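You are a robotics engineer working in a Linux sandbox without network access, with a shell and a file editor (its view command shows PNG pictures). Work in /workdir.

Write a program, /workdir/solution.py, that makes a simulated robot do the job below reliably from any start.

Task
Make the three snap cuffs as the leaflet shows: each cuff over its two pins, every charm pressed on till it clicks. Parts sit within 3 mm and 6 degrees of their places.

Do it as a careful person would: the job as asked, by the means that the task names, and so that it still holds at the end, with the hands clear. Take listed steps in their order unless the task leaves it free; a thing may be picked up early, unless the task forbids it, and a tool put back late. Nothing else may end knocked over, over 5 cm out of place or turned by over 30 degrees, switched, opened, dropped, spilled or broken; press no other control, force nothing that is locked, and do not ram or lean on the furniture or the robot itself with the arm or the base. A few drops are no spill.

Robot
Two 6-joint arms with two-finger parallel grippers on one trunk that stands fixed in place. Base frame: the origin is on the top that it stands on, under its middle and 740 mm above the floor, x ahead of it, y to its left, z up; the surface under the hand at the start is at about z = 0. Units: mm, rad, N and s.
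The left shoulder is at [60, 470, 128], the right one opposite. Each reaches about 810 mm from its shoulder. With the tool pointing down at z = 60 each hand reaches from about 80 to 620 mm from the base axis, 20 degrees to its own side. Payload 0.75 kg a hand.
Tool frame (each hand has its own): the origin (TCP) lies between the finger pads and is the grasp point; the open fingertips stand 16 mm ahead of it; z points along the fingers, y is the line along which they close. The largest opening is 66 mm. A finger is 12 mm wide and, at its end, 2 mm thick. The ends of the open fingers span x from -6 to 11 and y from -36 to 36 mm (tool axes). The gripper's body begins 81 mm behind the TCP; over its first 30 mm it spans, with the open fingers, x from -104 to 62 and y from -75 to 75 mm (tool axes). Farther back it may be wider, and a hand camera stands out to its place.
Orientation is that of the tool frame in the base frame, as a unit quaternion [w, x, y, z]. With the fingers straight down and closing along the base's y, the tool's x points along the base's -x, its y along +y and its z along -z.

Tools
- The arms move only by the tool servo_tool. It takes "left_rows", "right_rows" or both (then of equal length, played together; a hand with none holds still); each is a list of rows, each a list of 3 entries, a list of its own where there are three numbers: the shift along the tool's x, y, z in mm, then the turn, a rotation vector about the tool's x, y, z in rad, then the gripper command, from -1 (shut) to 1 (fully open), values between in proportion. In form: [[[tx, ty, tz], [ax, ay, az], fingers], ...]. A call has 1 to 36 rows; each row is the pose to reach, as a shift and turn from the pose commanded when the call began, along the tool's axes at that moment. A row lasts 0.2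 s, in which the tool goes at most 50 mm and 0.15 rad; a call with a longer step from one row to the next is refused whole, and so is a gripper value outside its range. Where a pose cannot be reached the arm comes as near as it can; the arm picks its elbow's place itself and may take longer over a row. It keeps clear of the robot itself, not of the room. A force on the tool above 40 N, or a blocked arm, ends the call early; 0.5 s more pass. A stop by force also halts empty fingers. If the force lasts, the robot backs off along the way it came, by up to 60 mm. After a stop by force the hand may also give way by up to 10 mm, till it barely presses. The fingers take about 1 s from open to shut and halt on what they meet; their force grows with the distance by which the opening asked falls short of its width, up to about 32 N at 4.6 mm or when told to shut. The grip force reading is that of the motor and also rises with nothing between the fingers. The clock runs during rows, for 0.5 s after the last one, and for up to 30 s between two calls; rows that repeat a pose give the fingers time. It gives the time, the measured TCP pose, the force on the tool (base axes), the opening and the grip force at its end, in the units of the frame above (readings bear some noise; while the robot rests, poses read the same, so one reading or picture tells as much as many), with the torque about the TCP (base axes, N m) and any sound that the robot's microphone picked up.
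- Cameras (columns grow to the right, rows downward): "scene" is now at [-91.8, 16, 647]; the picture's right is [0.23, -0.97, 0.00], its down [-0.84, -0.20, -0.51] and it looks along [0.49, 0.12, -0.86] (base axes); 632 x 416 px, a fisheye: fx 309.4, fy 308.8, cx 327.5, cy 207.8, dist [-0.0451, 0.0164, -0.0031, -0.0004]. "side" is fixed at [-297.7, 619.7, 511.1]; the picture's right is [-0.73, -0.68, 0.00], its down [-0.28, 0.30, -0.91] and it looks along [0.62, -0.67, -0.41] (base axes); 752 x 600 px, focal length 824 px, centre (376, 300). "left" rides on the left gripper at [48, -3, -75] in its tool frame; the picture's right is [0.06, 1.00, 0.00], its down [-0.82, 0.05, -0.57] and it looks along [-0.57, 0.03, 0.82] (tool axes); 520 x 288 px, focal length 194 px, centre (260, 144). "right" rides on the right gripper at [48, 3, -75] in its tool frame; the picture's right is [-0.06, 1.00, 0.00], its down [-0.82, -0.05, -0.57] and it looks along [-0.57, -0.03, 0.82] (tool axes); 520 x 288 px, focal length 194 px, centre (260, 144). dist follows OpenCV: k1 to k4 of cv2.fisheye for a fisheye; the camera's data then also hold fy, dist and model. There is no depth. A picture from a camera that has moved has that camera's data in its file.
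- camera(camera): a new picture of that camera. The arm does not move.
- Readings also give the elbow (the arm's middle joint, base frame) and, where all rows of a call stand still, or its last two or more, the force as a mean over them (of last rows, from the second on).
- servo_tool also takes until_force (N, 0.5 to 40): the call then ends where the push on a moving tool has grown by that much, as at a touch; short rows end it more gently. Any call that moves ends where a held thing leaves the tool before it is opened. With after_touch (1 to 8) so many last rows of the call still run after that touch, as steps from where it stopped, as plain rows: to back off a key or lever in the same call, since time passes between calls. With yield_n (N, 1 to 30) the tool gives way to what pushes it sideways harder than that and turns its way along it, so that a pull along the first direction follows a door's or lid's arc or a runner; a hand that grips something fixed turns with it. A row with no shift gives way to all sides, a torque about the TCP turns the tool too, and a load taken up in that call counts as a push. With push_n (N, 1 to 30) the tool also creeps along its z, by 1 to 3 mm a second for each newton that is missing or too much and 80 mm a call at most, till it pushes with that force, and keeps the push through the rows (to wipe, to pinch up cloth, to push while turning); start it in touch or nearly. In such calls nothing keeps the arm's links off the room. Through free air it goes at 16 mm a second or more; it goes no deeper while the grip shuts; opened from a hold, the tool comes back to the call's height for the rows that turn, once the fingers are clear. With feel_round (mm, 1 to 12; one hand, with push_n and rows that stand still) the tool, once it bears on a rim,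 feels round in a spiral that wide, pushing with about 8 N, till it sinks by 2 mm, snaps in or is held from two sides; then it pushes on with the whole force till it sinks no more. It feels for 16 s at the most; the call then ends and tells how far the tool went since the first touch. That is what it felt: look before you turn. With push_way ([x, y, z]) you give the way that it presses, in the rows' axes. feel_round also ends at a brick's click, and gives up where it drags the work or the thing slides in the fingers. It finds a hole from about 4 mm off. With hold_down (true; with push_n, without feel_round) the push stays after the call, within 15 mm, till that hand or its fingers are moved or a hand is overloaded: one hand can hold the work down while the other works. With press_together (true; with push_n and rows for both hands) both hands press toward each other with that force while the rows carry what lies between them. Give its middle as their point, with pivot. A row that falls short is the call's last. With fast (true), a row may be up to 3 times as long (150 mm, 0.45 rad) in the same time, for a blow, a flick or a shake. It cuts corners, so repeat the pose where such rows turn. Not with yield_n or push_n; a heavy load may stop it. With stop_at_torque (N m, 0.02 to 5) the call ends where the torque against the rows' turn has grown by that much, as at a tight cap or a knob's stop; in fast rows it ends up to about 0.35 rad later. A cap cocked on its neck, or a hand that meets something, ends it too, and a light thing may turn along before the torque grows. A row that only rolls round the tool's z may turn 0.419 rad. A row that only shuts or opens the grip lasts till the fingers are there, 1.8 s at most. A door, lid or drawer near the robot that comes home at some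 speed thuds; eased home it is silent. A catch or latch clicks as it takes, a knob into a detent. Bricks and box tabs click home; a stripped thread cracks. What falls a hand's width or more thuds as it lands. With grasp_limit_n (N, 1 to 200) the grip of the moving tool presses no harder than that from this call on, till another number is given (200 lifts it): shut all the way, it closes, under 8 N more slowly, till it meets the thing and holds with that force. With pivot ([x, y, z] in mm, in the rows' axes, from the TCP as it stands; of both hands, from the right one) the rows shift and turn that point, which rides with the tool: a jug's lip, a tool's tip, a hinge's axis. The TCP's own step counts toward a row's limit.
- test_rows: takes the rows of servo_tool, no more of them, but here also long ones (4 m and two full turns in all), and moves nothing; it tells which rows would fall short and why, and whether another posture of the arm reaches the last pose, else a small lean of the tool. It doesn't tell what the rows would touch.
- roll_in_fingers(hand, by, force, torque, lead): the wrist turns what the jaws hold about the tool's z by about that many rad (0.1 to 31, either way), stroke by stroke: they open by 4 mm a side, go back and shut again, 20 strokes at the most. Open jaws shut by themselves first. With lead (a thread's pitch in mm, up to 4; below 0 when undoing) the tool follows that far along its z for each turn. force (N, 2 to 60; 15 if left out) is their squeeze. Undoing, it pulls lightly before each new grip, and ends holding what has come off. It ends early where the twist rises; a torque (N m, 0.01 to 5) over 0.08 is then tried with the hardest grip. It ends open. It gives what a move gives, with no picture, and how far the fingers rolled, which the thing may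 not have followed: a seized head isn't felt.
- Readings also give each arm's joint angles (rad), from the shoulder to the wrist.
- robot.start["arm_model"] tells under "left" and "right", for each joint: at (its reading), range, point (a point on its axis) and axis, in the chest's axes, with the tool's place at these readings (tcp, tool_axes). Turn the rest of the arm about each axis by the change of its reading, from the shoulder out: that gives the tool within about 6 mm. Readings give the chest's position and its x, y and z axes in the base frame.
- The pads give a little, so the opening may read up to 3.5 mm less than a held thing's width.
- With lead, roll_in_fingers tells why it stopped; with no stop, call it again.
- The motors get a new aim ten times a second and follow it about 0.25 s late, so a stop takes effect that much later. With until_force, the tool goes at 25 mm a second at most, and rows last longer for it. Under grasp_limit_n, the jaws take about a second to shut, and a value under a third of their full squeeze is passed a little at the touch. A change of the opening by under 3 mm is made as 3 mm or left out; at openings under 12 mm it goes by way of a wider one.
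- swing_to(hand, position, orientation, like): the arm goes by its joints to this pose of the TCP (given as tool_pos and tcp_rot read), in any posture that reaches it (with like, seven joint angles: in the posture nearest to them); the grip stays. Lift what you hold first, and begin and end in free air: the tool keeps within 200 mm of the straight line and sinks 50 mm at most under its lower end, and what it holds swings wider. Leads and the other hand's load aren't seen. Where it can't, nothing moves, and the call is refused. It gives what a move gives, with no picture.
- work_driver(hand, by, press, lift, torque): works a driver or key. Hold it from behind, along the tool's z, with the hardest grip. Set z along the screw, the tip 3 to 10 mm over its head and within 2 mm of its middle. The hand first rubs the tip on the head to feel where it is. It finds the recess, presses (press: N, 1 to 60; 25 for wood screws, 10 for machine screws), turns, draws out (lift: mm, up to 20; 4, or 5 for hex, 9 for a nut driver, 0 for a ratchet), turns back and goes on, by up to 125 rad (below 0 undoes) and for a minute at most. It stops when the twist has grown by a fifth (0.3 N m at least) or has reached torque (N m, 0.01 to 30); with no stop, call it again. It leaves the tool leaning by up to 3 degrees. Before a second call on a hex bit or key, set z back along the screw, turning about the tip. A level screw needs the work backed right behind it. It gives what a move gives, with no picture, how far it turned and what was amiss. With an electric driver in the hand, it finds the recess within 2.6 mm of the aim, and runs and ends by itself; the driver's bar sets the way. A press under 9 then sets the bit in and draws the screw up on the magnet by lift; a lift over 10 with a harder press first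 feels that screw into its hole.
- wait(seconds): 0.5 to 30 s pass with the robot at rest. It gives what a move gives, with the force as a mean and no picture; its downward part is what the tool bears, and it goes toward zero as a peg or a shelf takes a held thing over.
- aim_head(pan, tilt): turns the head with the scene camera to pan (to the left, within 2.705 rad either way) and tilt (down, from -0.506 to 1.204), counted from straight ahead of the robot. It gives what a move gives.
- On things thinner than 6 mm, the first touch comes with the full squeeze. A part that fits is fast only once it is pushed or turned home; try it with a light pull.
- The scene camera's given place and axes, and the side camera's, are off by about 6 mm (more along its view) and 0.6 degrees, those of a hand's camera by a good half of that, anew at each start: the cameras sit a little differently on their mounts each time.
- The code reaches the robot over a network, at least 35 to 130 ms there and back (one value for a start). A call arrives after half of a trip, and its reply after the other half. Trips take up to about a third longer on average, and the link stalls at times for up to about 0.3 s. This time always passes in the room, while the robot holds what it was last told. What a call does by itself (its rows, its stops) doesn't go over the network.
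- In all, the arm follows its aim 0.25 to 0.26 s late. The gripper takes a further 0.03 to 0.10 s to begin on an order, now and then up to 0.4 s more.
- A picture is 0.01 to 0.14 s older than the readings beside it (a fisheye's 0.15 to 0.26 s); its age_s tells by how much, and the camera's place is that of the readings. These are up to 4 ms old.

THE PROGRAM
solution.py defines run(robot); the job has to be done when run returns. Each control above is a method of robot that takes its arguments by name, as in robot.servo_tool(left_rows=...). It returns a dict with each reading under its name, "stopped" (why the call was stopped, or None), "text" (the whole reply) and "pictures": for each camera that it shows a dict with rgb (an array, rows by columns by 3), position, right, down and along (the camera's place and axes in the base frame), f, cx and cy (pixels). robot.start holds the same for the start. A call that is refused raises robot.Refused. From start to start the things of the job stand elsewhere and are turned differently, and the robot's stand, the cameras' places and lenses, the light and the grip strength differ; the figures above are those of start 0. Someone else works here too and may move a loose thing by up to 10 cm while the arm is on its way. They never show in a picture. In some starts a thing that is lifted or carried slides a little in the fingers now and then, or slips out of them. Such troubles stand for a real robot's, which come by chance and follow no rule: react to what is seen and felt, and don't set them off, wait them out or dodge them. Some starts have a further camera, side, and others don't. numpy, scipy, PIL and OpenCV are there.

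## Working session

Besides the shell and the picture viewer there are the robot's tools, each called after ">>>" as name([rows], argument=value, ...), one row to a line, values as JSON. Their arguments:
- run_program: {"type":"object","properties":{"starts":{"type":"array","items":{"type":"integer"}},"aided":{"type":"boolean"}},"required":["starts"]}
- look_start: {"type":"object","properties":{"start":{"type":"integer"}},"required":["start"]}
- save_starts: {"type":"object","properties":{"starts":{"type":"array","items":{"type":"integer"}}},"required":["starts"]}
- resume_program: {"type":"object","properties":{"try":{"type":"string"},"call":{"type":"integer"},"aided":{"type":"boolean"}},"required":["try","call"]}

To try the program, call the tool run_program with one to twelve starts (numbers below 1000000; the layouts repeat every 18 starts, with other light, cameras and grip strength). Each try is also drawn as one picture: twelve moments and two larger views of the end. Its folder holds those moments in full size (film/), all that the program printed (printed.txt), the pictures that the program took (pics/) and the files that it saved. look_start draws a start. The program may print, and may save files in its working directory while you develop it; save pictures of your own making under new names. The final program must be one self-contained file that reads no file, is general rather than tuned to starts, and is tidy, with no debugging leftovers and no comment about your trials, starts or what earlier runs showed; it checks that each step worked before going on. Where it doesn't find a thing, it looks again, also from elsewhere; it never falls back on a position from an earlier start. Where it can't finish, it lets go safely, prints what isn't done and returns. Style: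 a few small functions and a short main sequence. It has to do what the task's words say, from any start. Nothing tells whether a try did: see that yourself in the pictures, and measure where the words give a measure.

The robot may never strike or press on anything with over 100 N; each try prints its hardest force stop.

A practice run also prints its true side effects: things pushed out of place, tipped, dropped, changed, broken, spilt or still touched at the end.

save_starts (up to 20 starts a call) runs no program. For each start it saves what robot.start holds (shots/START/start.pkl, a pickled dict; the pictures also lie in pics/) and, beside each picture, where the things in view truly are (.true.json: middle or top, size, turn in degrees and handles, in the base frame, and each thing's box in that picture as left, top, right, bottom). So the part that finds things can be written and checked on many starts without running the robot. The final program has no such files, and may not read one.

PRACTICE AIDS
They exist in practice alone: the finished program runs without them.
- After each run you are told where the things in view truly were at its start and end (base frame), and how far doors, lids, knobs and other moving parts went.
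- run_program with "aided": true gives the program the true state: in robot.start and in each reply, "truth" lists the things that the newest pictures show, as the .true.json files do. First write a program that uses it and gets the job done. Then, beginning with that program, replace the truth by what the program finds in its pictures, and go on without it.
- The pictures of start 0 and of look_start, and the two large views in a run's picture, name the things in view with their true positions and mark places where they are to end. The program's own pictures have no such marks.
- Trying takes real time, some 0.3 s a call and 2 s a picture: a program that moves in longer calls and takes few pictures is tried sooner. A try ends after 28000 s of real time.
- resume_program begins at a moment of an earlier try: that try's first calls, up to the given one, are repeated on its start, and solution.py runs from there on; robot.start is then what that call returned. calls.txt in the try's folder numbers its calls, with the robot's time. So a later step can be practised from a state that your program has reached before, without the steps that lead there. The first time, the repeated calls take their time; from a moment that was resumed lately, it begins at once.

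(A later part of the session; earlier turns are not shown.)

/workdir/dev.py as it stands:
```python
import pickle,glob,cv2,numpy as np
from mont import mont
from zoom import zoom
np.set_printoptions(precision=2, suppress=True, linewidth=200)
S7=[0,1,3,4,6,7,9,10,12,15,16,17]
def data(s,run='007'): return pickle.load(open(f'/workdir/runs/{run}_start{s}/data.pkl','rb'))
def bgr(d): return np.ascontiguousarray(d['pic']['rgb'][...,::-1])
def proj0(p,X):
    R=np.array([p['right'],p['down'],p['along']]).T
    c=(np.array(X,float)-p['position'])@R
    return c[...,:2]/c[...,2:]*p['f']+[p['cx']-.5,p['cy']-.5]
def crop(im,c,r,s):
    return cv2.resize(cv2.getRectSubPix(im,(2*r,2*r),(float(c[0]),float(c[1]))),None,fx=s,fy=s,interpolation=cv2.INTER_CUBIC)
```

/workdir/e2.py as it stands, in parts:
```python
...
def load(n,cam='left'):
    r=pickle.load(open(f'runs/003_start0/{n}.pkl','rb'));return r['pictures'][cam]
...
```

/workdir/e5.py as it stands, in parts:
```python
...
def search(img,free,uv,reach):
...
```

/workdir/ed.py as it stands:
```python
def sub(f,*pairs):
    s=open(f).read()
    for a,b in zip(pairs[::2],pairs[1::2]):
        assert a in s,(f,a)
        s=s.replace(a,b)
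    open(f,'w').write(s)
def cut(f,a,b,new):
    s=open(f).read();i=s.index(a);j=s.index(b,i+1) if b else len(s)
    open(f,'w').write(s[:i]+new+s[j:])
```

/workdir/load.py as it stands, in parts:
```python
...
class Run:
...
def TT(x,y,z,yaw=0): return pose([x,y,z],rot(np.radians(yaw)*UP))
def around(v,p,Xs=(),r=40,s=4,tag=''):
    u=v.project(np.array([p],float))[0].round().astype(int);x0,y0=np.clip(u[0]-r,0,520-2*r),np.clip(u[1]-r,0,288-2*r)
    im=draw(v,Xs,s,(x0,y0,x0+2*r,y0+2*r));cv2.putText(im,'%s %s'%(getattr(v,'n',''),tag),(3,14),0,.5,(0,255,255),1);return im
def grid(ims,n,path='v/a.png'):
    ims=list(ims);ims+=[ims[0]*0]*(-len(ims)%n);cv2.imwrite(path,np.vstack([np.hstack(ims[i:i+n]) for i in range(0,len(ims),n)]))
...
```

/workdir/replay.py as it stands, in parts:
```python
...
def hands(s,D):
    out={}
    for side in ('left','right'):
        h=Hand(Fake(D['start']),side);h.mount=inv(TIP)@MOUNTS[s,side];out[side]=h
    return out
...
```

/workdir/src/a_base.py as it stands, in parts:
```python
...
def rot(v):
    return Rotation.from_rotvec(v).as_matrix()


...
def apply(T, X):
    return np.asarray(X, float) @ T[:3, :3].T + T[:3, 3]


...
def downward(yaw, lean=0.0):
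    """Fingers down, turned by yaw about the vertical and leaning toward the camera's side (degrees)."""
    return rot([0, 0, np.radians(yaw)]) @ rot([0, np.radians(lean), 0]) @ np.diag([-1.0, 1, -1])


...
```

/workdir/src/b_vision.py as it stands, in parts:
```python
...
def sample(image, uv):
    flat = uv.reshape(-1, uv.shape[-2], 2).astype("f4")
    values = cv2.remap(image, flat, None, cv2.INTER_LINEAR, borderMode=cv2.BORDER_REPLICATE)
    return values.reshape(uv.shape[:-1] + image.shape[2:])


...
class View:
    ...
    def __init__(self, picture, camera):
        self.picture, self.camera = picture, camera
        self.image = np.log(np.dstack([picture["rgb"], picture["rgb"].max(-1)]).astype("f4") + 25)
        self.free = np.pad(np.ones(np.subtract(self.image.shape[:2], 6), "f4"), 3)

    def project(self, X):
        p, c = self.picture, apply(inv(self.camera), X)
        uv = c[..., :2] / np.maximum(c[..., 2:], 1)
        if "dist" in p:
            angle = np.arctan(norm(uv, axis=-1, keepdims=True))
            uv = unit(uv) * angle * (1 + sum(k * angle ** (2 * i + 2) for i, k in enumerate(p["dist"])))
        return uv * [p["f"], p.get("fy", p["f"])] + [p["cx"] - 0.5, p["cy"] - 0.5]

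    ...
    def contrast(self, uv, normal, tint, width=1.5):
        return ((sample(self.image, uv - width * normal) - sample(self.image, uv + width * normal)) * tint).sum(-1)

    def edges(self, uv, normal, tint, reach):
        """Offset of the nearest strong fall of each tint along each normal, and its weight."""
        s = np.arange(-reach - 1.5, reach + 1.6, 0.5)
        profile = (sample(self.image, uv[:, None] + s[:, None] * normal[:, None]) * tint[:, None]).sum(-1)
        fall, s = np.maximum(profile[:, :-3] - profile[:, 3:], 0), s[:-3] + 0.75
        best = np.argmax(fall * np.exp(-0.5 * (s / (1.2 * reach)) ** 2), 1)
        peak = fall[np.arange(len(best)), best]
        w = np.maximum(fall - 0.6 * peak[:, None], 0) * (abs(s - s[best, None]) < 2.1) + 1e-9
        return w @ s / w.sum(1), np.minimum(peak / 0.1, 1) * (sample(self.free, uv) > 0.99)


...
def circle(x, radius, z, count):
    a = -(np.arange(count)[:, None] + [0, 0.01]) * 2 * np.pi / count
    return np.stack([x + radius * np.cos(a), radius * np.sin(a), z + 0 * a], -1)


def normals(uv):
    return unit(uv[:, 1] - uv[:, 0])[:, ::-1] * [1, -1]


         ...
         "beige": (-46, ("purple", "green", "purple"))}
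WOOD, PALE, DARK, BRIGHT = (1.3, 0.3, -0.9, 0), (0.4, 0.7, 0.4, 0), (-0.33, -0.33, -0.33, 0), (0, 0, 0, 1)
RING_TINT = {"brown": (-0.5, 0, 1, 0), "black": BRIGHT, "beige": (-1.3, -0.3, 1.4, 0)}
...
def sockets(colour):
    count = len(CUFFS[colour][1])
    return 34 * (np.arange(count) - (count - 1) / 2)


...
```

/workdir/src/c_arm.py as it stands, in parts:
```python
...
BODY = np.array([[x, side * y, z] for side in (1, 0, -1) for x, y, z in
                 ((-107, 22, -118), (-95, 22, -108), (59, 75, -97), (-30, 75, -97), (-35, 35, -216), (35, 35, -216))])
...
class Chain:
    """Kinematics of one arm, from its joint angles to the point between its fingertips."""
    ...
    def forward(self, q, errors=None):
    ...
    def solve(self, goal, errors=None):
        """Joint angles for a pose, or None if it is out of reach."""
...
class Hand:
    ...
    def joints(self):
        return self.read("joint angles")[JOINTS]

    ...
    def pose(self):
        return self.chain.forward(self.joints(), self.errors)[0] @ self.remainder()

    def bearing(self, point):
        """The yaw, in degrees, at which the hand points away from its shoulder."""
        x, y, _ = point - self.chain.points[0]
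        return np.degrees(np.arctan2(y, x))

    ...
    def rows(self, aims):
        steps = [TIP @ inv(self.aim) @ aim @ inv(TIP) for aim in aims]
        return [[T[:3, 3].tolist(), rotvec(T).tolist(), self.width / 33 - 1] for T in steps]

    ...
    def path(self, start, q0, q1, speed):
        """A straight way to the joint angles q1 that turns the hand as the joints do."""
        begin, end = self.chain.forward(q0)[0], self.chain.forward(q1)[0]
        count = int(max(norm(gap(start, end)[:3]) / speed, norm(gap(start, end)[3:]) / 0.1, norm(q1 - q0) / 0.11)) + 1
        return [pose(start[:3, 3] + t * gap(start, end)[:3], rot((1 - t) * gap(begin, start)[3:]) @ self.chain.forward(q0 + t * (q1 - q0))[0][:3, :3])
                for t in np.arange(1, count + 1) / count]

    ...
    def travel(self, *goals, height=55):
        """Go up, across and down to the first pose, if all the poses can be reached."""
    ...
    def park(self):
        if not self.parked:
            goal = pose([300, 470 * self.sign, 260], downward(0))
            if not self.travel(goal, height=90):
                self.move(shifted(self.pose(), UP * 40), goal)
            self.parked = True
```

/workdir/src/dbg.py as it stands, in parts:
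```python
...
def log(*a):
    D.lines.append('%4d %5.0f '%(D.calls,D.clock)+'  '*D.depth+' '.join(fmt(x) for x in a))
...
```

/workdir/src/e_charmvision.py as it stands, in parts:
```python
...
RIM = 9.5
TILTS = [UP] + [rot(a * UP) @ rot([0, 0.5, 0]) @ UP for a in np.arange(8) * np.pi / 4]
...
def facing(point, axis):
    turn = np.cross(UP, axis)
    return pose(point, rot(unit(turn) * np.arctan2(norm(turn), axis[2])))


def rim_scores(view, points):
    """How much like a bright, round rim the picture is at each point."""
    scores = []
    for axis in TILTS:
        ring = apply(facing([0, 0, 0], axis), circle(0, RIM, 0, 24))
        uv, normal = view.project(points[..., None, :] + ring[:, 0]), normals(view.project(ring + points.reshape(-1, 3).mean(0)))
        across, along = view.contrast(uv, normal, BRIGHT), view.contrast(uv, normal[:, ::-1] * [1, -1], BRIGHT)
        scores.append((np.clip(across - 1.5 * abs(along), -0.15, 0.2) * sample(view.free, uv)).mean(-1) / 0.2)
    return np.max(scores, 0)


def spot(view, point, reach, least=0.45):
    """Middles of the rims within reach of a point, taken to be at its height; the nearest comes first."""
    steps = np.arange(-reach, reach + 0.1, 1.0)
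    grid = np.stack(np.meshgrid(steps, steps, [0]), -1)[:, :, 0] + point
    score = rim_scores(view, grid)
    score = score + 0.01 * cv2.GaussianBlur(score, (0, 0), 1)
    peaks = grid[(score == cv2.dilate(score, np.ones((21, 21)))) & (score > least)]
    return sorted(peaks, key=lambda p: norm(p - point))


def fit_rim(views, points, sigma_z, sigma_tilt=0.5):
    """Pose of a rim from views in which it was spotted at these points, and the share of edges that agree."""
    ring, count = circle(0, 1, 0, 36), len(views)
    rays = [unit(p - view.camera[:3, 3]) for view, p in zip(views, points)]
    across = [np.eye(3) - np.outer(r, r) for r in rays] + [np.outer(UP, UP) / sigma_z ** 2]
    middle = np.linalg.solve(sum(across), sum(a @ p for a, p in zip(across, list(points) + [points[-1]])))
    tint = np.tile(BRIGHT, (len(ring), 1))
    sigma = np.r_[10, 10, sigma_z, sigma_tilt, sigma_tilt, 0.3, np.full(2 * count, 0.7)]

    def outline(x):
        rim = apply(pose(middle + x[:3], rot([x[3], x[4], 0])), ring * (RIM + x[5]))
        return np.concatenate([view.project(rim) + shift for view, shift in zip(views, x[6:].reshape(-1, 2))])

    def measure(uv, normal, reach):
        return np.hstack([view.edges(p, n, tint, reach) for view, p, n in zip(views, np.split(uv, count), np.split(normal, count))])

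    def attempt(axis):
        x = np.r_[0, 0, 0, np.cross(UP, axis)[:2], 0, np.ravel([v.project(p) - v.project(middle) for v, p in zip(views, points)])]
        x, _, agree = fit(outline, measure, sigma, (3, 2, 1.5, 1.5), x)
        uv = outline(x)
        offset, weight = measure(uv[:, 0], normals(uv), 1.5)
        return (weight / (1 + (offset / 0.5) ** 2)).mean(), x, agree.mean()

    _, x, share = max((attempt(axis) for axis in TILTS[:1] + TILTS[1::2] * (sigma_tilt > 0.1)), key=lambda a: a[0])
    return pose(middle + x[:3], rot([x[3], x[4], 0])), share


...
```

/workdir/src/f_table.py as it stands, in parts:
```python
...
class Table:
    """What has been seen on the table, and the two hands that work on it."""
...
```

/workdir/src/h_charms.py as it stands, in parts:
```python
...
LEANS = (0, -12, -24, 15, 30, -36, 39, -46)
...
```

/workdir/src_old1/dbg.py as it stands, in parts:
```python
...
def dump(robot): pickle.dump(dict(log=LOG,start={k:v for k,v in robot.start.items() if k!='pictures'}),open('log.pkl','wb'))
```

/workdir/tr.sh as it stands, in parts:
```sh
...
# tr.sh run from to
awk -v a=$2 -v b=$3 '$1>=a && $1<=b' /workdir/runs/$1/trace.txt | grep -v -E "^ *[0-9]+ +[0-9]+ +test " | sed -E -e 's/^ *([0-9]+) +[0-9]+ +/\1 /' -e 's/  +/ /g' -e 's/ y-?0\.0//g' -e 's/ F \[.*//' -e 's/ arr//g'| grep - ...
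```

```bash
cd /workdir; cat > ds.py <<'E'
from load import *
import sys
def tomap(R):
    for l in R.d['looks'][::-1]:
        b=[t for t in l['truth'] if t['name'].startswith('black leather') and t['centre'][2]==24]
        if b: break
    b=b[0];yaw=(b['yaw']+90+90)%180-90
    return R.jig@inv(TT(*b['centre'][:2],0,yaw))
def cases(name,step=1):
    R=Run(name);M=tomap(R);out=[]
    for l in R.d['looks'][::step]:
        ch=[t for t in l['truth'] if 'snap charm' in t['name']]
        if not ch: continue
        v=None
        for t in ch:
            p=apply(M,t['centre'])+[0,0,2.7]
            c=apply(inv(l['camera']),p)
            if not(60<c[2]<170) or abs(c[0]/c[2])>.5 or abs(c[1]/c[2])>.45 or norm(p-l['pose'][:3,3])<15 or 40<t['tilt']<150: continue
            v=v or R.v(l['n'])
            if sample(v.free,v.project(circle(0,11,0,12)[:,0]+p)).min()<.9: continue
            col=t['name'].split()[0] if t['tilt']<90 else 'down'
            where='table' if p[2]<14 else 'jig' if p[2]<32 else ['beige','black','brown'][int(np.clip(round(apply(inv(R.jig),p)[0]/46),-1,1))+1]
            out.append(dict(run=name,n=l['n'],v=v,p=p,col=col,where=where,tilt=t['tilt'],dist=c[2]))
    return R,out
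E
cat > t.py <<'E'
from ds import *
import collections
def scores(view,points,tints,cap=0.2):
    res=[]
    for tint in tints:
        sc=[]
        for axis in TILTS:
            ring = apply(facing([0, 0, 0], axis), circle(0, RIM, 0, 24))
            uv, normal = view.project(points[..., None, :] + ring[:, 0]), normals(view.project(ring + points.reshape(-1, 3).mean(0)))
            across, along = view.contrast(uv, normal, tint), view.contrast(uv, normal[:, ::-1] * [1, -1], tint)
            sc.append((np.clip(across - 1.5 * abs(along), -0.15, cap) * sample(view.free, uv)).mean(-1) / cap)
        res.append(np.max(sc))
    return res
tints=[BRIGHT,(0,0,1,0),(-1,0,1,0),(-0.7,0,0.7,1),(0,0,.5,.7)]
steps=np.arange(-6,6.1,1.0);g=np.stack(np.meshgrid(steps,steps,[0]),-1)[:,:,0]
A=collections.defaultdict(list)
for s in (0,4,14,7,9,16):
    R,cs=cases('023_start%d'%s,2 if s in(7,9) else 1)
    cnt=collections.Counter()
    for c in cs:
        k=(s,c['where'],c['col'] if c['col'] in('down','white') else 'col');cnt[k]+=1
        if cnt[k]<=14: A[k].append(scores(c['v'],g+c['p'],tints))
for k in sorted(A):
    a=np.array(A[k]);print(k,len(a),'min',a.min(0),'med',np.median(a,0))
E
time python t.py
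```

```text
(0, 'black', 'col') 2 min [0.8  0.75 0.03 0.76 0.81] med [0.83 0.76 0.04 0.78 0.82]
(0, 'black', 'white') 7 min [0.71 0.8  0.15 0.78 0.73] med [0.94 0.98 0.23 0.98 0.97]
(0, 'brown', 'col') 14 min [0.59 0.81 0.27 0.8  0.69] med [0.79 0.89 1.   1.   0.85]
(0, 'jig', 'col') 14 min [0.44 0.9  0.97 0.94 0.74] med [0.7  0.96 1.   1.   0.87]
(0, 'jig', 'white') 5 min [0.43 0.5  0.26 0.47 0.45] med [0.79 0.9  0.44 0.87 0.87]
(0, 'table', 'col') 14 min [ 0.64  0.1  -0.08  0.03  0.2 ] med [0.92 0.68 0.33 0.74 0.85]
(0, 'table', 'white') 6 min [ 0.78  0.78 -0.04  0.7   0.82] med [ 0.91  0.91 -0.01  0.82  0.92]
(4, 'beige', 'col') 4 min [0.23 0.23 0.72 0.4  0.23] med [0.29 0.39 0.82 0.52 0.37]
(4, 'black', 'col') 10 min [ 0.94  0.79 -0.03  0.88  0.91] med [0.96 0.9  0.06 0.93 0.96]
(4, 'black', 'white') 4 min [0.97 1.   0.25 0.99 0.97] med [0.99 1.   0.33 1.   1.  ]
(4, 'brown', 'col') 14 min [0.72 0.71 0.35 0.76 0.82] med [0.82 0.99 1.   1.   0.95]
(4, 'jig', 'col') 6 min [0.75 0.56 0.2  0.81 0.68] med [0.81 0.61 0.24 0.88 0.73]
(4, 'table', 'col') 14 min [0.86 0.42 0.14 0.57 0.82] med [0.91 0.91 0.94 1.   0.92]
(4, 'table', 'down') 11 min [0.42 0.45 0.11 0.44 0.46] med [0.78 0.78 0.18 0.84 0.81]
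(4, 'table', 'white') 9 min [0.91 0.93 0.12 0.92 0.95] med [1.   1.   0.14 1.   1.  ]
(7, 'beige', 'col') 4 min [0.51 0.94 1.   0.92 0.71] med [0.53 0.96 1.   0.94 0.75]
(7, 'black', 'col') 14 min [ 0.96  0.76 -0.02  0.87  0.93] med [1.   0.9  0.05 0.93 0.98]
(7, 'black', 'white') 14 min [0.95 0.97 0.13 0.97 0.97] med [1.   1.   0.34 1.   1.  ]
(7, 'brown', 'col') 14 min [0.84 0.94 0.28 0.95 0.96] med [0.99 1.   1.   1.   1.  ]
(7, 'table', 'col') 14 min [ 0.77  0.31 -0.04  0.35  0.71] med [1.   0.95 0.44 1.   1.  ]
(7, 'table', 'down') 6 min [1.   1.   0.08 1.   1.  ] med [1.   1.   0.38 1.   1.  ]
(7, 'table', 'white') 6 min [1.   1.   0.06 1.   1.  ] med [1.  1.  0.1 1.  1. ]
(9, 'beige', 'col') 4 min [0.21 0.25 0.99 0.4  0.12] med [0.24 0.5  1.   0.5  0.33]
(9, 'black', 'col') 13 min [ 0.82  0.83 -0.02  0.82  0.81] med [0.96 0.89 0.16 0.92 0.94]
(9, 'black', 'white') 14 min [0.91 0.93 0.34 0.93 0.93] med [0.98 1.   0.59 1.   1.  ]
(9, 'brown', 'col') 14 min [0.67 0.86 0.37 0.85 0.77] med [0.84 0.97 1.   1.   0.91]
(9, 'jig', 'col') 2 min [0.8  0.64 0.22 0.78 0.78] med [0.86 0.71 0.28 0.79 0.82]
(9, 'table', 'col') 14 min [0.49 0.26 0.04 0.3  0.34] med [0.92 0.95 0.8  0.98 0.94]
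(9, 'table', 'down') 6 min [0.33 0.48 0.24 0.42 0.39] med [0.76 0.9  0.37 0.86 0.85]
(9, 'table', 'white') 4 min [0.8  0.99 0.49 0.96 0.95] med [0.97 1.   0.54 1.   1.  ]
(14, 'black', 'col') 2 min [0.72 0.78 0.18 0.83 0.85] med [0.84 0.86 0.26 0.9  0.92]
(14, 'black', 'white') 3 min [0.9  1.   0.41 1.   1.  ] med [0.93 1.   0.42 1.   1.  ]
(14, 'brown', 'col') 5 min [0.75 0.9  0.56 0.93 0.85] med [0.84 0.99 1.   1.   0.96]
(14, 'jig', 'col') 4 min [ 0.66  0.46 -0.02  0.49  0.58] med [0.85 0.52 0.04 0.63 0.72]
(14, 'jig', 'white') 4 min [0.65 0.79 0.29 0.77 0.77] med [0.79 0.92 0.38 0.89 0.89]
(14, 'table', 'col') 14 min [0.9  0.6  0.05 0.82 0.92] med [0.98 0.97 0.91 1.   0.98]
(14, 'table', 'white') 8 min [0.99 1.   0.21 1.   1.  ] med [1.   1.   0.29 1.   1.  ]
(16, 'beige', 'col') 2 min [0.29 0.15 0.81 0.49 0.21] med [0.3  0.36 0.88 0.55 0.31]
(16, 'black', 'col') 14 min [ 0.77  0.69 -0.01  0.79  0.83] med [0.93 0.85 0.04 0.89 0.92]
(16, 'black', 'white') 14 min [0.91 0.93 0.23 0.94 0.94] med [0.95 1.   0.4  1.   1.  ]
(16, 'brown', 'col') 14 min [0.45 0.86 0.4  0.87 0.88] med [0.74 0.97 1.   1.   0.92]
(16, 'table', 'col') 14 min [ 0.63  0.57 -0.02  0.71  0.69] med [0.89 0.79 0.59 0.96 0.89]
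(16, 'table', 'down') 14 min [0.94 0.98 0.33 0.98 0.98] med [0.99 1.   0.48 1.   1.  ]
(16, 'table', 'white') 6 min [0.9  0.95 0.2  0.94 0.94] med [0.98 0.99 0.23 0.98 0.99]
real	0m22.770s
user	0m20.685s
sys	0m1.193s
```

```bash
cd /workdir; cat > t.py <<'E'
from ds import *
steps=np.arange(-6,6.1,1.0);g=np.stack(np.meshgrid(steps,steps,[0]),-1)[:,:,0]
L=[]
for s in (0,4,14,7,9,16):
    R,cs=cases('023_start%d'%s,1)
    for c in cs:
        if c['where']=='table' and c['tilt']<30 or c['tilt']>150:
            sc=rim_scores(c['v'],g+c['p']);L.append((sc.max(),s,c))
L.sort(key=lambda a:a[0]);print(len(L),np.percentile([l[0] for l in L],[1,5,10,25,50]))
grid([around(c['v'],c['p'],r=30,s=3,tag='s%d %.2f'%(s,sc)) for sc,s,c in L[:24]],8)
E
time python t.py
```

```text
372 [0.43 0.62 0.7  0.86 0.96]
real	0m16.347s
user	0m13.690s
sys	0m2.198s
```

View /workdir/v/a.png

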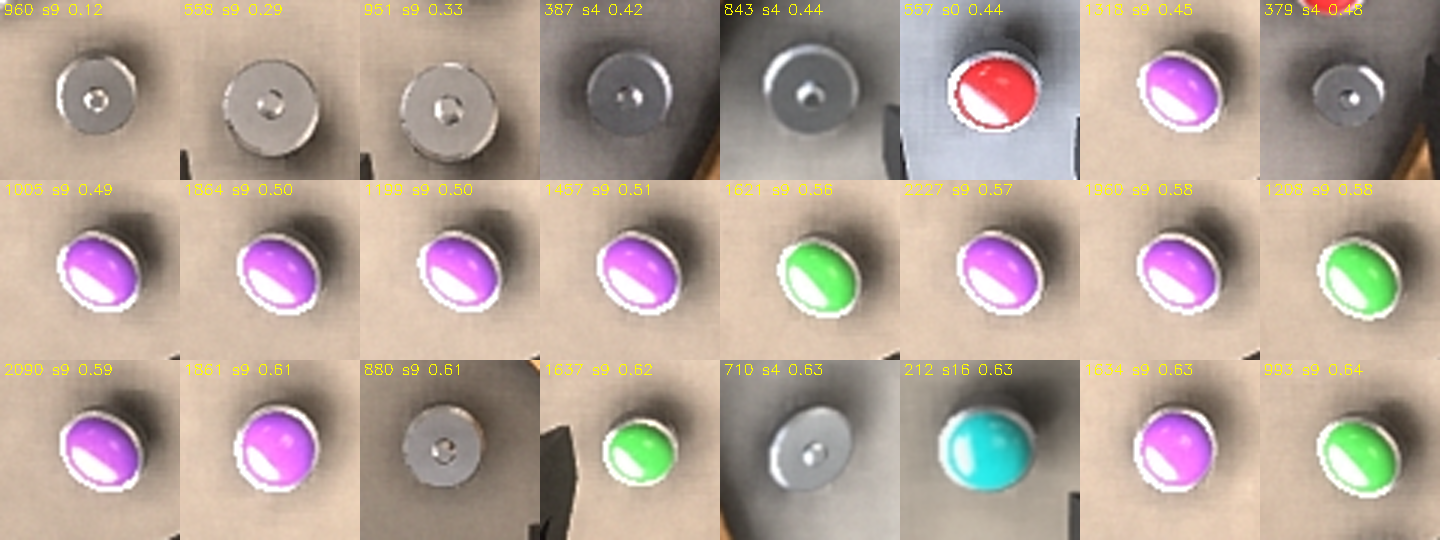

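```bash
cd /workdir; cat > t.py <<'E'
from ds import *
import collections
def tensor(v,blur):
    gy,gx=np.gradient(v.image[...,:3],axis=(0,1))
    return cv2.GaussianBlur(np.dstack([(a*b).sum(-1) for a,b in((gx,gx),(gx,gy),(gy,gy))]),(0,0),blur)
def scores(view,J,points,cap,k=1.5):
    sc=[]
    for axis in TILTS:
        ring = apply(facing([0, 0, 0], axis), circle(0, RIM, 0, 24))
        uv, (x,y) = view.project(points[..., None, :] + ring[:, 0]), normals(view.project(ring + points.reshape(-1, 3).mean(0))).T
        j=sample(J,uv);across=(j*np.c_[x*x,2*x*y,y*y]).sum(-1);along=j[...,0]+j[...,2]-across
        sc.append((np.clip((np.sqrt(across.clip(0))-k*np.sqrt(along.clip(0)))/cap,-.75,1) * sample(view.free, uv)).mean(-1))
    return np.max(sc,0)
steps=np.arange(-6,6.1,1.0);g=np.stack(np.meshgrid(steps,steps,[0]),-1)[:,:,0]
steps=np.arange(-30,30.1,1.5);G=np.stack(np.meshgrid(steps,steps,[0]),-1)[:,:,0]
V=[(.7,.05,1.5),(.7,.08,1.5),(1,.05,1.2),(1,.08,1.2),(.5,.06,1.2)]
A=collections.defaultdict(list);F=[]
for s in (0,4,14,7,9,16):
    R,cs=cases('023_start%d'%s,1);M=tomap(R)
    cnt=collections.Counter()
    for c in cs:
        k=(c['where'],c['col'] if c['col'] in('down','white') else 'col');cnt[k]+=1
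        if cnt[k]<=(30 if k[1]=='down' else 10): A[k].append([scores(c['v'],tensor(c['v'],b),g+c['p'],cap,kk).max() for b,cap,kk in V])
    for l in R.d['looks'][20::12]:
        v=R.v(l['n']);cam=l['camera'];p=cam[:3,3]+cam[:3,2]*(9.5-cam[2,3])/cam[2,2]
        P=G+p;ok=np.ones(P.shape[:2],bool)
        pts=[apply(M,t['centre'])+[0,0,2.7] for t in l['truth'] if 'snap charm' in t['name']]
        for t in l['truth']:
            if 'leather' in t['name']:
                pts+=list(apply(M@TT(*t['centre'],t['yaw']),np.c_[sockets(t['name'].split()[0])[:,None],np.tile([0,3.5],(len(sockets(t['name'].split()[0])),1))]))
        uv=v.project(P)
        for q in pts:
            ok&=norm(uv-v.project(q[None])[0],axis=-1)>15*194/norm(q-cam[:3,3])
        if ok.any(): F.append([scores(v,tensor(v,b),P,cap,kk)[ok].max() for b,cap,kk in V]+[rim_scores(v,P)[ok].max()])
for k in sorted(A):
    a=np.array(A[k]);print(k,len(a),'min',a.min(0),'p10',np.percentile(a,10,axis=0))
print('false',len(F),'max',np.max(F,0),'p90',np.percentile(F,90,axis=0))
E
time python t.py
```

```text
('beige', 'col') 20 min [0.87 0.8  0.92 0.9  0.9 ] p10 [0.92 0.85 1.   0.93 0.94]
('black', 'col') 44 min [0.85 0.84 0.93 0.92 0.92] p10 [0.93 0.92 0.97 0.96 0.98]
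('black', 'white') 44 min [0.74 0.72 0.9  0.88 0.93] p10 [0.96 0.95 1.   0.99 1.  ]
('brown', 'col') 55 min [0.88 0.85 0.94 0.91 0.92] p10 [0.93 0.91 0.99 0.96 0.99]
('jig', 'col') 24 min [0.94 0.95 1.   0.99 1.  ] p10 [0.98 0.96 1.   0.99 1.  ]
('jig', 'white') 9 min [0.76 0.75 0.81 0.79 0.8 ] p10 [0.85 0.82 0.96 0.93 0.93]
('table', 'col') 60 min [0.89 0.9  1.   0.97 0.96] p10 [1.   0.99 1.   1.   1.  ]
('table', 'down') 52 min [0.76 0.72 0.85 0.78 0.84] p10 [0.88 0.82 0.94 0.86 0.91]
('table', 'white') 47 min [0.92 0.87 1.   0.98 0.99] p10 [1.   0.96 1.   1.   1.  ]
false 85 max [0.71 0.59 0.76 0.75 0.75 0.53] p90 [0.48 0.44 0.64 0.6  0.63 0.35]
real	1m10.338s
user	1m8.129s
sys	0m1.329s
```

```bash
cd /workdir; python - <<'E'
from ed import *
sub('src/b_vision.py','''        self.free = np.pad(np.ones(np.subtract(self.image.shape[:2], 6), "f4"), 3)
''','''        self.free = np.pad(np.ones(np.subtract(self.image.shape[:2], 6), "f4"), 3)
        down, right = np.gradient(self.image[..., :3], axis=(0, 1))
        self.grain = cv2.GaussianBlur(np.stack([right * right, right * down, down * down], -1).sum(2), (0, 0), 0.7)
''','''    def edges(self, uv, normal, tint, reach):''','''    def edginess(self, uv, normal):
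        """How clearly an edge of any kind runs across each normal, up to 1."""
        grain, (x, y) = sample(self.grain, uv), normal.T
        across, along = (np.sqrt(abs((grain * np.c_[a * a, 2 * a * b, b * b]).sum(-1))) for a, b in ((x, y), (y, -x)))
        return np.tanh((across - 1.5 * along) / 0.06) * sample(self.free, uv)

    def edges(self, uv, normal, tint, reach):''',
'WOOD, PALE, DARK, BRIGHT = (1.3, 0.3, -0.9, 0), (0.4, 0.7, 0.4, 0), (-0.33, -0.33, -0.33, 0), (0, 0, 0, 1)',
'WOOD, PALE, COOL = (1.3, 0.3, -0.9, 0), (0.4, 0.7, 0.4, 0), (-1, 0, 1, 0)\nDARK, BRIGHT = (-0.33, -0.33, -0.33, 0), (0, 0, 0, 1)')
cut('src/e_charmvision.py','def rim_scores','def spot','''def rim_scores(view, points):
    """How much like a round rim the picture is at each point."""
    rings = [apply(facing([0, 0, 0], axis), circle(0, RIM, 0, 24)) for axis in TILTS]
    middle = points.reshape(-1, 3).mean(0)
    return np.max([view.edginess(view.project(points[..., None, :] + ring[:, 0]), normals(view.project(ring + middle))).mean(-1) for ring in rings], 0)


''')
sub('src/e_charmvision.py','least=0.45','least=0.58','''    score = rim_scores(view, grid)
    score = score + 0.01 * cv2.GaussianBlur(score, (0, 0), 1)
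''','''    score = cv2.GaussianBlur(rim_scores(view, grid), (0, 0), 0.6)
''',
'''    tint = np.tile(BRIGHT, (len(ring), 1))
''','',
'''    def measure(uv, normal, reach):
        return np.hstack([view.edges(p, n, tint, reach) for view, p, n in zip(views, np.split(uv, count), np.split(normal, count))])

    def attempt(axis):
''','''    def attempt(axis, tint):
        def measure(uv, normal, reach):
            parts = zip(views, np.split(uv, count), np.split(normal, count))
            return np.hstack([view.edges(p, n, np.tile(tint, (len(p), 1)), reach) for view, p, n in parts])

''',
'return (weight / (1 + (offset / 0.5) ** 2)).mean(), x, agree.mean()','return (weight / (1 + (offset / 0.5) ** 2)).mean() + 0.2 * (tint is BRIGHT), x, agree.mean(), tint',
'''    _, x, share = max((attempt(axis) for axis in TILTS[:1] + TILTS[1::2] * (sigma_tilt > 0.1)), key=lambda a: a[0])
    return pose(middle + x[:3], rot([x[3], x[4], 0])), share''','''    axes = TILTS[:1] + TILTS[1::2] * (sigma_tilt > 0.1)
    _, x, share, tint = max((attempt(axis, tint) for axis in axes for tint in (BRIGHT, COOL, DARK)), key=lambda a: a[0])
    return pose(middle + x[:3], rot([x[3], x[4], 0])), share, tint''')
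E
cat > t.py <<'E'
from ds import *
import collections
steps=np.arange(-6,6.1,1.0);g=np.stack(np.meshgrid(steps,steps,[0]),-1)[:,:,0]
A=collections.defaultdict(list);L=[]
for s in (0,4,14,7,9,16):
    R,cs=cases('023_start%d'%s,1);M=tomap(R)
    cnt=collections.Counter()
    for c in cs:
        k=(c['where'],c['col'] if c['col'] in('down','white') else 'col');cnt[k]+=1
        if cnt[k]<=(30 if k[1]=='down' else 10):
            v=c['v'];ps=spot(v,c['p'],7,0.3)
            if not ps: print('none',s,c['n']);continue
            T,sh,tint=fit_rim([v],[ps[0]],0.3,0.02 if c['tilt']%180==0 else .5)
            sc=cv2.GaussianBlur(rim_scores(v,g+ps[0]),(0,0),.6).max()
            A[k].append([sc,sh,norm(T[:2,3]-ps[0][:2]),tint is BRIGHT,tint is COOL]);L.append((sh-.3*(tint is not BRIGHT),sh,sc,s,c,T,'BCD'[(BRIGHT,COOL,DARK).index(tint)]))
for k in sorted(A):
    a=np.array(A[k]);print(k,len(a),'min',a.min(0)[:2],'p10',np.percentile(a,10,axis=0)[:2],'off',a[:,2].mean().round(2),a[:,2].max().round(2),a[:,3:].mean(0))
L.sort(key=lambda a:a[0])
grid([around(c['v'],c['p'],[apply(T,circle(0,RIM,0,24))],r=30,s=3,tag='%s %.2f %.2f'%(t,sh,sc)) for _,sh,sc,s,c,T,t in L[:64:2]],8)
R=Run('023_start7')
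for n in (1444,1449): print(cv2.GaussianBlur(rim_scores(R.v(n),g*1+[209,-181,9.5]),(0,0),.6).max())
E
time python t.py
```

```text
('beige', 'col') 20 min [0.74 0.58] p10 [0.78 0.69] off 0.85 3.42 [0.25 0.15]
('black', 'col') 44 min [0.74 0.81] p10 [0.87 0.86] off 0.6 1.29 [1. 0.]
('black', 'white') 44 min [0.65 0.72] p10 [0.9  0.83] off 0.53 1.22 [1. 0.]
('brown', 'col') 55 min [0.78 0.75] p10 [0.81 0.83] off 0.67 1.59 [0.89 0.07]
('jig', 'col') 24 min [0.88 0.69] p10 [0.91 0.81] off 0.6 1.22 [0.88 0.  ]
('jig', 'white') 9 min [0.61 0.78] p10 [0.75 0.78] off 0.64 1.39 [1. 0.]
('table', 'col') 60 min [0.81 0.81] p10 [0.93 0.86] off 0.58 1.44 [0.93 0.05]
('table', 'down') 52 min [0.65 0.5 ] p10 [0.78 0.72] off 0.52 1.51 [1. 0.]
('table', 'white') 47 min [0.81 0.75] p10 [0.89 0.82] off 0.47 1.23 [1. 0.]
0.4927360408152423
0.41186868726828135
real	0m36.069s
user	0m33.287s
sys	0m2.555s
```

View /workdir/v/a.png

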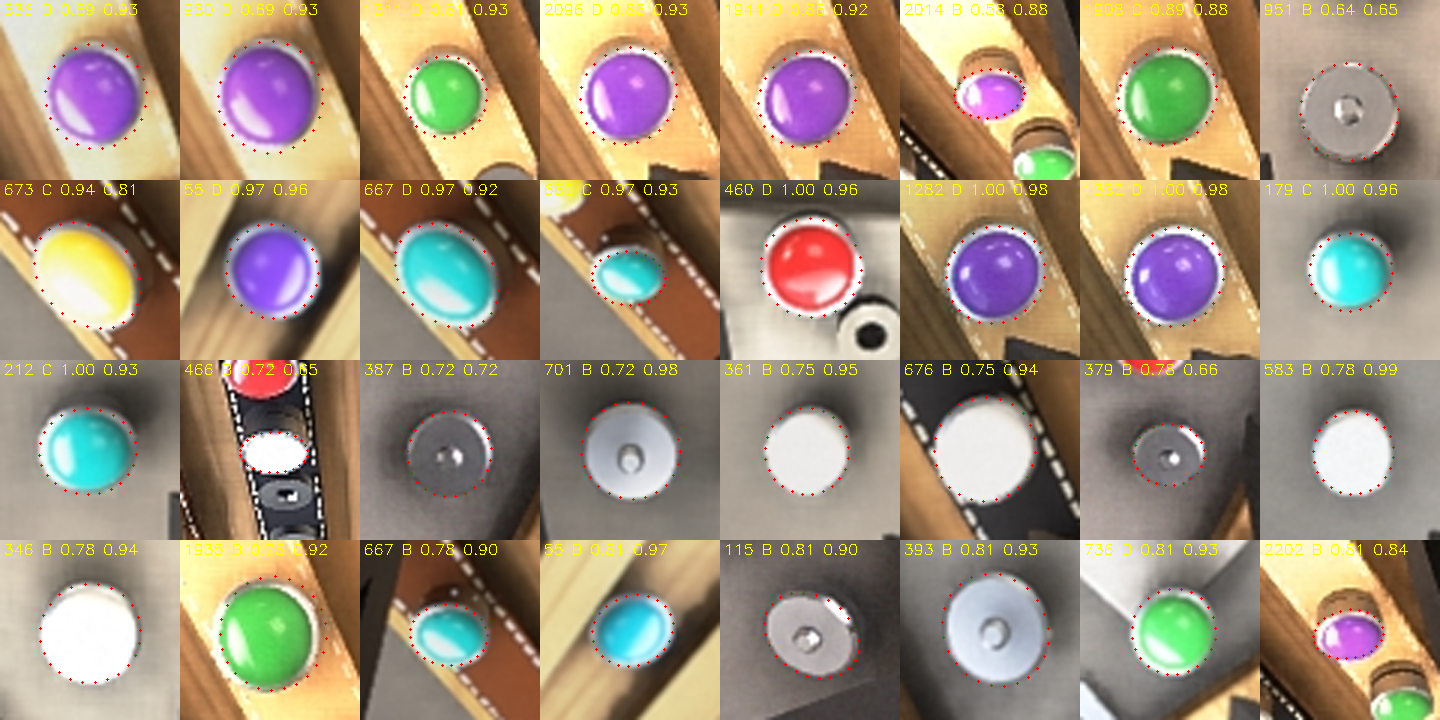

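```bash
cd /workdir; python - <<'E'
from ed import *
sub('src/e_charmvision.py','+ 0.2 * (tint is BRIGHT), x, agree.mean(), tint','+ 0.25 * (tint is BRIGHT), x, agree.mean()','_, x, share, tint = max','_, x, share = max','share, tint','share') if 0 else None
sub('src/e_charmvision.py','+ 0.2 * (tint is BRIGHT), x, agree.mean(), tint','+ 0.25 * (tint is BRIGHT), x, agree.mean()','_, x, share, tint = max','_, x, share = max',', share, tint\n',', share\n')
E
cat > src/x7.py <<'E'
def trial(robot):
    table=Table(robot);hand=table.hands[0];out=[]
    table.hands[1].park()
    hand.travel(pose([400,-400,120],downward(0)),height=0)
    print(hand.chain.range)
    for lean in (39,-46,30,15,0):
      for r in range(180,620,40):
        for turn in range(-135,136,15 if abs(lean)>35 else 45):
            p=np.array([60+r*np.cos(.2),-470+r*np.sin(.2),5]);yaw=hand.bearing(p)+turn
            g=pose(p,downward(yaw,lean));goals=[g@pose([-3,0,-26]),g]
            qs=[hand.chain.solve(x) for x in goals]
            if any(q is None for q in qs): continue
            inlim=all((abs(q-hand.chain.range.mean(1))<np.diff(hand.chain.range)[:,0]/2-0.03).all() for q in qs)
            if not inlim: out.append((lean,r,turn,qs,0,'lim'));continue
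            aims=hand.path(hand.aim,hand.joints(),qs[0],35)[::-3][::-1]+[hand.chain.forward(qs[1])[0]]
            t=robot.r.test_rows(right_rows=hand.rows(aims))['text']
            out.append((lean,r,turn,qs,len(aims),t))
    pickle.dump(out,open('map.pkl','wb'))
E
./mk src/x7.py; grep -h "test " runs/023_start9/trace.txt | sed -E 's/^ *[0-9]+ +[0-9]+ +//' | sed -E 's/[0-9]+/N/g' | sort | uniq -c | sort -rn | head
```

```text
    214 test right hand would fall short: row N (row N: the arm would meet the robot's body; short by N.N mm and N.N rad; a
     35 test right hand would fall short: row N (row N: the arm would meet the robot's body; short by N.N mm and N.N rad
     32 test right hand would fall short: row N, N (row N: the arm would meet the robot's body; short by N.N mm and N.N
     32 test right hand would fall short: row N (row N: the arm would meet the robot's body; short by N.N mm and N.N rad; 
     19 test right hand would fall short: row N, N, N, N (row N: the arm would meet the robot's body; short by N.N mm 
     17 test right hand would fall short: row N, N, N (row N: the arm would meet the robot's body; short by N.N mm and 
     13 test right hand would fall short: row N, N, N, N (row N: the arm would meet the robot's body; short by N.N mm an
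     12 test right hand would fall short: row N, N (row N: the arm would meet the robot's body; short by N.N mm and N.N ra
     12 test right hand would fall short: row N (row N: the arm would meet the robot's body; short by N.N mm and N.N ra
      9 test right hand would fall short: row N, N, N, N, N, N, N, N, N, N, N, N (row N: the arm would meet the robot's 
```

>>> run_program(starts=[0], aided=true)

```text
start 0: the program ran to its end; ended at 58 s after 586 calls; force stops 0; side effects: none; picture: runs/024_start0/film.png
truly, at the start (base frame, mm): brown leather cuff middle [356.0, 185.0, 20.0], turned 19.0 degrees; black leather cuff middle [328.0, 265.0, 20.0], turned 19.0 degrees; beige leather cuff middle [342.0, 225.0, 20.0], turned 19.0 degrees; teal snap charm middle [324.0, 4.0, 19.0], turned 10.0 degrees; yellow snap charm middle [164.0, -53.0, 7.0], turned -123.0 degrees; teal snap charm middle [438.0, -206.0, 7.0], turned -95.0 degrees; red snap charm middle [348.0, -277.0, 15.0], turned -75.0 degrees; white snap charm middle [299.0, -130.0, 13.0], turned -133.0 degrees; white snap charm middle [157.0, -115.0, 7.0], turned 87.0 degrees; red snap charm middle [183.0, 37.0, 7.0], turned -165.0 degrees; purple snap charm middle [281.0, 15.0, 19.0], turned 57.0 degrees; green snap charm middle [458.0, -375.0, 7.0], turned 90.0 degrees; purple snap charm middle [321.0, -405.0, 7.0], turned -180.0 degrees; charm board middle [279.0, -251.0, 7.0], turned -96.0 degrees; cuff leaflet middle [576.0, 95.0, 133.0], turned -89.0 degrees; cuff rest middle [342.0, 225.0, 8.0], turned -71.0 degrees
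truly, at the end (base frame, mm): brown leather cuff middle [356.0, 185.0, 20.0], turned 19.0 degrees; black leather cuff middle [328.0, 265.0, 20.0], turned 19.0 degrees; beige leather cuff middle [342.0, 225.0, 20.0], turned 19.0 degrees; teal snap charm middle [324.0, 4.0, 19.0], turned 10.0 degrees; yellow snap charm middle [164.0, -53.0, 7.0], turned -123.0 degrees; teal snap charm middle [438.0, -206.0, 7.0], turned -95.0 degrees; red snap charm middle [348.0, -277.0, 15.0], turned -75.0 degrees; white snap charm middle [299.0, -130.0, 13.0], turned -133.0 degrees; white snap charm middle [157.0, -115.0, 7.0], turned 87.0 degrees; red snap charm middle [183.0, 37.0, 7.0], turned -165.0 degrees; purple snap charm middle [281.0, 15.0, 19.0], turned 57.0 degrees; green snap charm middle [458.0, -375.0, 7.0], turned 90.0 degrees; purple snap charm middle [321.0, -405.0, 7.0], turned -180.0 degrees; charm board middle [279.0, -251.0, 7.0], turned -96.0 degrees; blue letter bead middle [291.0, 426.0, 15.0], turned -90.0 degrees; pink letter bead middle [367.0, 426.0, 15.0], turned -90.0 degrees
[[-3.1  3.1]
 [-1.8  1.2]
 [ 0.   3.1]
 [-3.1  3.1]
 [-1.8  2.2]
 [-3.1  3.1]]
calls 4 tests 2 clock 8.0 cpu 7 snaps 0
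```

```bash
cd /workdir; cat > t.py <<'E'
from load import *
out=pickle.load(open('runs/024_start0/map.pkl','rb'))
for lean in (39,-46,30):
    print('lean',lean)
    for r in range(180,620,40):
        row={t:('-' if x=='lim' else 'o' if 'every row' in x else 'X' if 'body' in x else '?') for l,rr,t,qs,n,x in out if l==lean and rr==r}
        print(r,''.join(row.get(t,' ') for t in range(-135,136,15)))
print([x for *_,x in out if 'body' in x][5])
for l,r,t,qs,n,x in out:
    if 'body' in x and r>=260 and t>=0: print(l,r,t,qs[0],n,x[29:50])
E
python t.py | head -90
```

```text
lean 39
180 XXXoooooooooooooXXX
220 XoooooooooooooooooX
260 ooooooooooooooooooo
300 ooooooooooooooooooo
340 ooooooooooooooooooo
380 ooooooooooooooooooo
420 ooooooooooooooooooo
460 ooooooo-   -ooooooo
500 oooooo       oooooo
540 ooooo         ooooo
580 ooo-           -ooo
lean -46
180 ooooXXXX---XXXXoooo
220 ooooooXXX-XXXoooooo
260 ooooooooooooooooooo
300 ooooooooooooooooooo
340 ooooooooooooooooooo
380 ooooooooooooooooooo
420 ooooooooooooooooooo
460 ooooooooooooooooooo
500  -ooooooooooooooo- 
540    ooooooooooooo   
580     ooooooooooo    
lean 30
180 X  o  o  o  o  o  X
220 o  o  o  o  o  o  o
260 o  o  o  o  o  o  o
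300 o  o  o  o  o  o  o
340 o  o  o  o  o  o  o
380 o  o  o  o  o  o  o
420 o  o  o  o  o  o  o
460 o  o  o  o  o  o  o
500 o  o  o     o  o  o
540 o  o           o  o
580 o  o           o  o
right hand would fall short: row 8, 9, 10 (row 8: the arm would meet the robot's body; short by 6.0 mm and 0.07 rad; no clear posture reaches the last pose from here; it does with the tool turned by [-0.035, 0.471, -0.227] rad about the base axes)
```

```bash
cd /workdir; cat > src/x7.py <<'E'
def trial(robot):
    table=Table(robot);hand=table.hands[0];out=[];rng=np.random.default_rng(0)
    table.hands[1].park()
    hand.travel(pose([300,-250,100],downward(30)),height=0)
    while len(out)<500:
        p=rng.uniform([50,-300,5],[300,100,60]);lean=rng.choice(LEANS);yaw=hand.bearing(p)+rng.uniform(-135,135)
        g=pose(p,downward(yaw,lean));q=hand.chain.solve(g)
        if q is None or norm(p[:2]-[60,-470])<250 or not (abs(q-hand.chain.range.mean(1))<np.diff(hand.chain.range)[:,0]/2-0.08).all(): continue
        d=norm(apply(g,np.r_[BODY,[[0,0,0]]])[:,:2],axis=1).min()
        if not 20<d<200: continue
        aims=hand.path(hand.aim,hand.joints(),q,35)[::-3][::-1]
        out.append((lean,g,q,len(aims),robot.r.test_rows(right_rows=hand.rows(aims))['text']))
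    pickle.dump(out,open('map.pkl','wb'))
E
./mk src/x7.py
```

```text
(no output)
```

>>> run_program(starts=[7])

```text
start 7: the program ran to its end; ended at 43 s after 504 calls; force stops 0; side effects: none; picture: runs/025_start7/film.png
truly, at the start (base frame, mm): brown leather cuff middle [297.0, 181.0, 20.0], turned -20.0 degrees; black leather cuff middle [325.0, 260.0, 20.0], turned -20.0 degrees; beige leather cuff middle [311.0, 220.0, 20.0], turned -20.0 degrees; teal snap charm middle [323.0, -370.0, 7.0], turned -2.0 degrees; yellow snap charm middle [490.0, -306.0, 7.0], turned 83.0 degrees; teal snap charm middle [103.0, 24.0, 7.0], turned 53.0 degrees; red snap charm middle [325.0, -138.0, 7.0], turned 134.0 degrees; white snap charm middle [437.0, -116.0, 7.0], turned -18.0 degrees; white snap charm middle [179.0, -78.0, 7.0], turned -70.0 degrees; red snap charm middle [67.0, -132.0, 7.0], turned 48.0 degrees; purple snap charm middle [416.0, 76.0, 7.0], turned 118.0 degrees; green snap charm middle [429.0, -196.0, 7.0], turned -11.0 degrees; purple snap charm middle [460.0, 10.0, 7.0], turned -74.0 degrees; charm board middle [328.0, -250.0, 7.0], turned -86.0 degrees; cuff rest middle [311.0, 220.0, 8.0], turned -110.0 degrees; cuff leaflet middle [625.0, 10.0, 133.0], turned -80.0 degrees
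truly, at the end (base frame, mm): brown leather cuff middle [297.0, 181.0, 20.0], turned -20.0 degrees; black leather cuff middle [325.0, 260.0, 20.0], turned -20.0 degrees; beige leather cuff middle [311.0, 220.0, 20.0], turned -20.0 degrees; teal snap charm middle [323.0, -370.0, 7.0], turned -2.0 degrees; yellow snap charm middle [490.0, -306.0, 7.0], turned 83.0 degrees; teal snap charm middle [103.0, 24.0, 7.0], turned 53.0 degrees; red snap charm middle [325.0, -138.0, 7.0], turned 134.0 degrees; white snap charm middle [437.0, -116.0, 7.0], turned -18.0 degrees; white snap charm middle [179.0, -78.0, 7.0], turned -70.0 degrees; red snap charm middle [67.0, -132.0, 7.0], turned 48.0 degrees; purple snap charm middle [416.0, 76.0, 7.0], turned 118.0 degrees; green snap charm middle [429.0, -196.0, 7.0], turned -11.0 degrees; purple snap charm middle [460.0, 10.0, 7.0], turned -74.0 degrees; charm board middle [328.0, -250.0, 7.0], turned -86.0 degrees; red letter bead middle [291.0, 502.0, 15.0], turned -90.0 degrees; blue letter bead middle [291.0, 426.0, 15.0], turned -90.0 degrees
calls 4 tests 2 clock 9.1 cpu 5 snaps 0
```

```bash
cd /workdir; cat > t.py <<'E'
from load import *
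out=pickle.load(open('runs/025_start7/map.pkl','rb'))
start=pickle.load(open('runs/025_start7/log.pkl','rb'))['start'];ch=Chain(start,'right')
def bad(n,t):
    m=re.search(r'fall short: row ([\d, ]+)',t)
    return bool(m) and (str(n) in m.group(1).replace(' ','').split(',') or m.group(1).count(',')>8)
y=np.array([bad(n,t) for l,g,q,n,t in out]);print(y.mean())
G=np.array([g for l,g,*_ in out])
def best(d):
    ths=np.sort(d);e=[((d<t)!=y).sum() for t in ths];i=np.argmin(e);return e[i],ths[i].round(),d[y].max().round(),d[~y].min().round()
for cx in (-40,-20,0,20,40):
    P=np.array([apply(g,np.r_[BODY,[[0,0,0]]]) for g in G]);d=norm(P[...,:2]-[cx,0],axis=-1).min(1);print(cx,best(d))
    for z in (-216,-260):
        W=np.array([apply(g,[0,0,z]) for g in G]);print('  ',z,best(norm(W[:,:2]-[cx,0],axis=1)))
im=np.full((800,800,3),255,'u1')
for g,b in zip(G,y):
    P=apply(g,np.r_[BODY,[[0,0,0]]]);p=P[norm(P[:,:2],axis=1).argmin()];cv2.circle(im,(int(400-2*p[1]),int(600-2*p[0])),4,(0,0,255) if b else (0,160,0),-1 if p[2]>170 else 1)
cv2.circle(im,(400,600),5,(0,0,0),-1);cv2.imwrite('v/a.png',im)
E
python t.py
```

```text
0.476
-40 (np.int64(84), np.float64(131.0), np.float64(214.0), np.float64(81.0))
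   -216 (np.int64(55), np.float64(219.0), np.float64(305.0), np.float64(204.0))
   -260 (np.int64(67), np.float64(220.0), np.float64(322.0), np.float64(182.0))
-20 (np.int64(89), np.float64(110.0), np.float64(206.0), np.float64(61.0))
   -216 (np.int64(62), np.float64(201.0), np.float64(297.0), np.float64(184.0))
   -260 (np.int64(74), np.float64(186.0), np.float64(315.0), np.float64(163.0))
0 (np.int64(91), np.float64(100.0), np.float64(200.0), np.float64(42.0))
   -216 (np.int64(70), np.float64(173.0), np.float64(291.0), np.float64(164.0))
   -260 (np.int64(81), np.float64(191.0), np.float64(309.0), np.float64(143.0))
20 (np.int64(96), np.float64(100.0), np.float64(195.0), np.float64(22.0))
   -216 (np.int64(80), np.float64(167.0), np.float64(286.0), np.float64(145.0))
   -260 (np.int64(92), np.float64(164.0), np.float64(304.0), np.float64(123.0))
40 (np.int64(101), np.float64(83.0), np.float64(193.0), np.float64(5.0))
   -216 (np.int64(92), np.float64(138.0), np.float64(282.0), np.float64(125.0))
   -260 (np.int64(101), np.float64(157.0), np.float64(300.0), np.float64(104.0))
```

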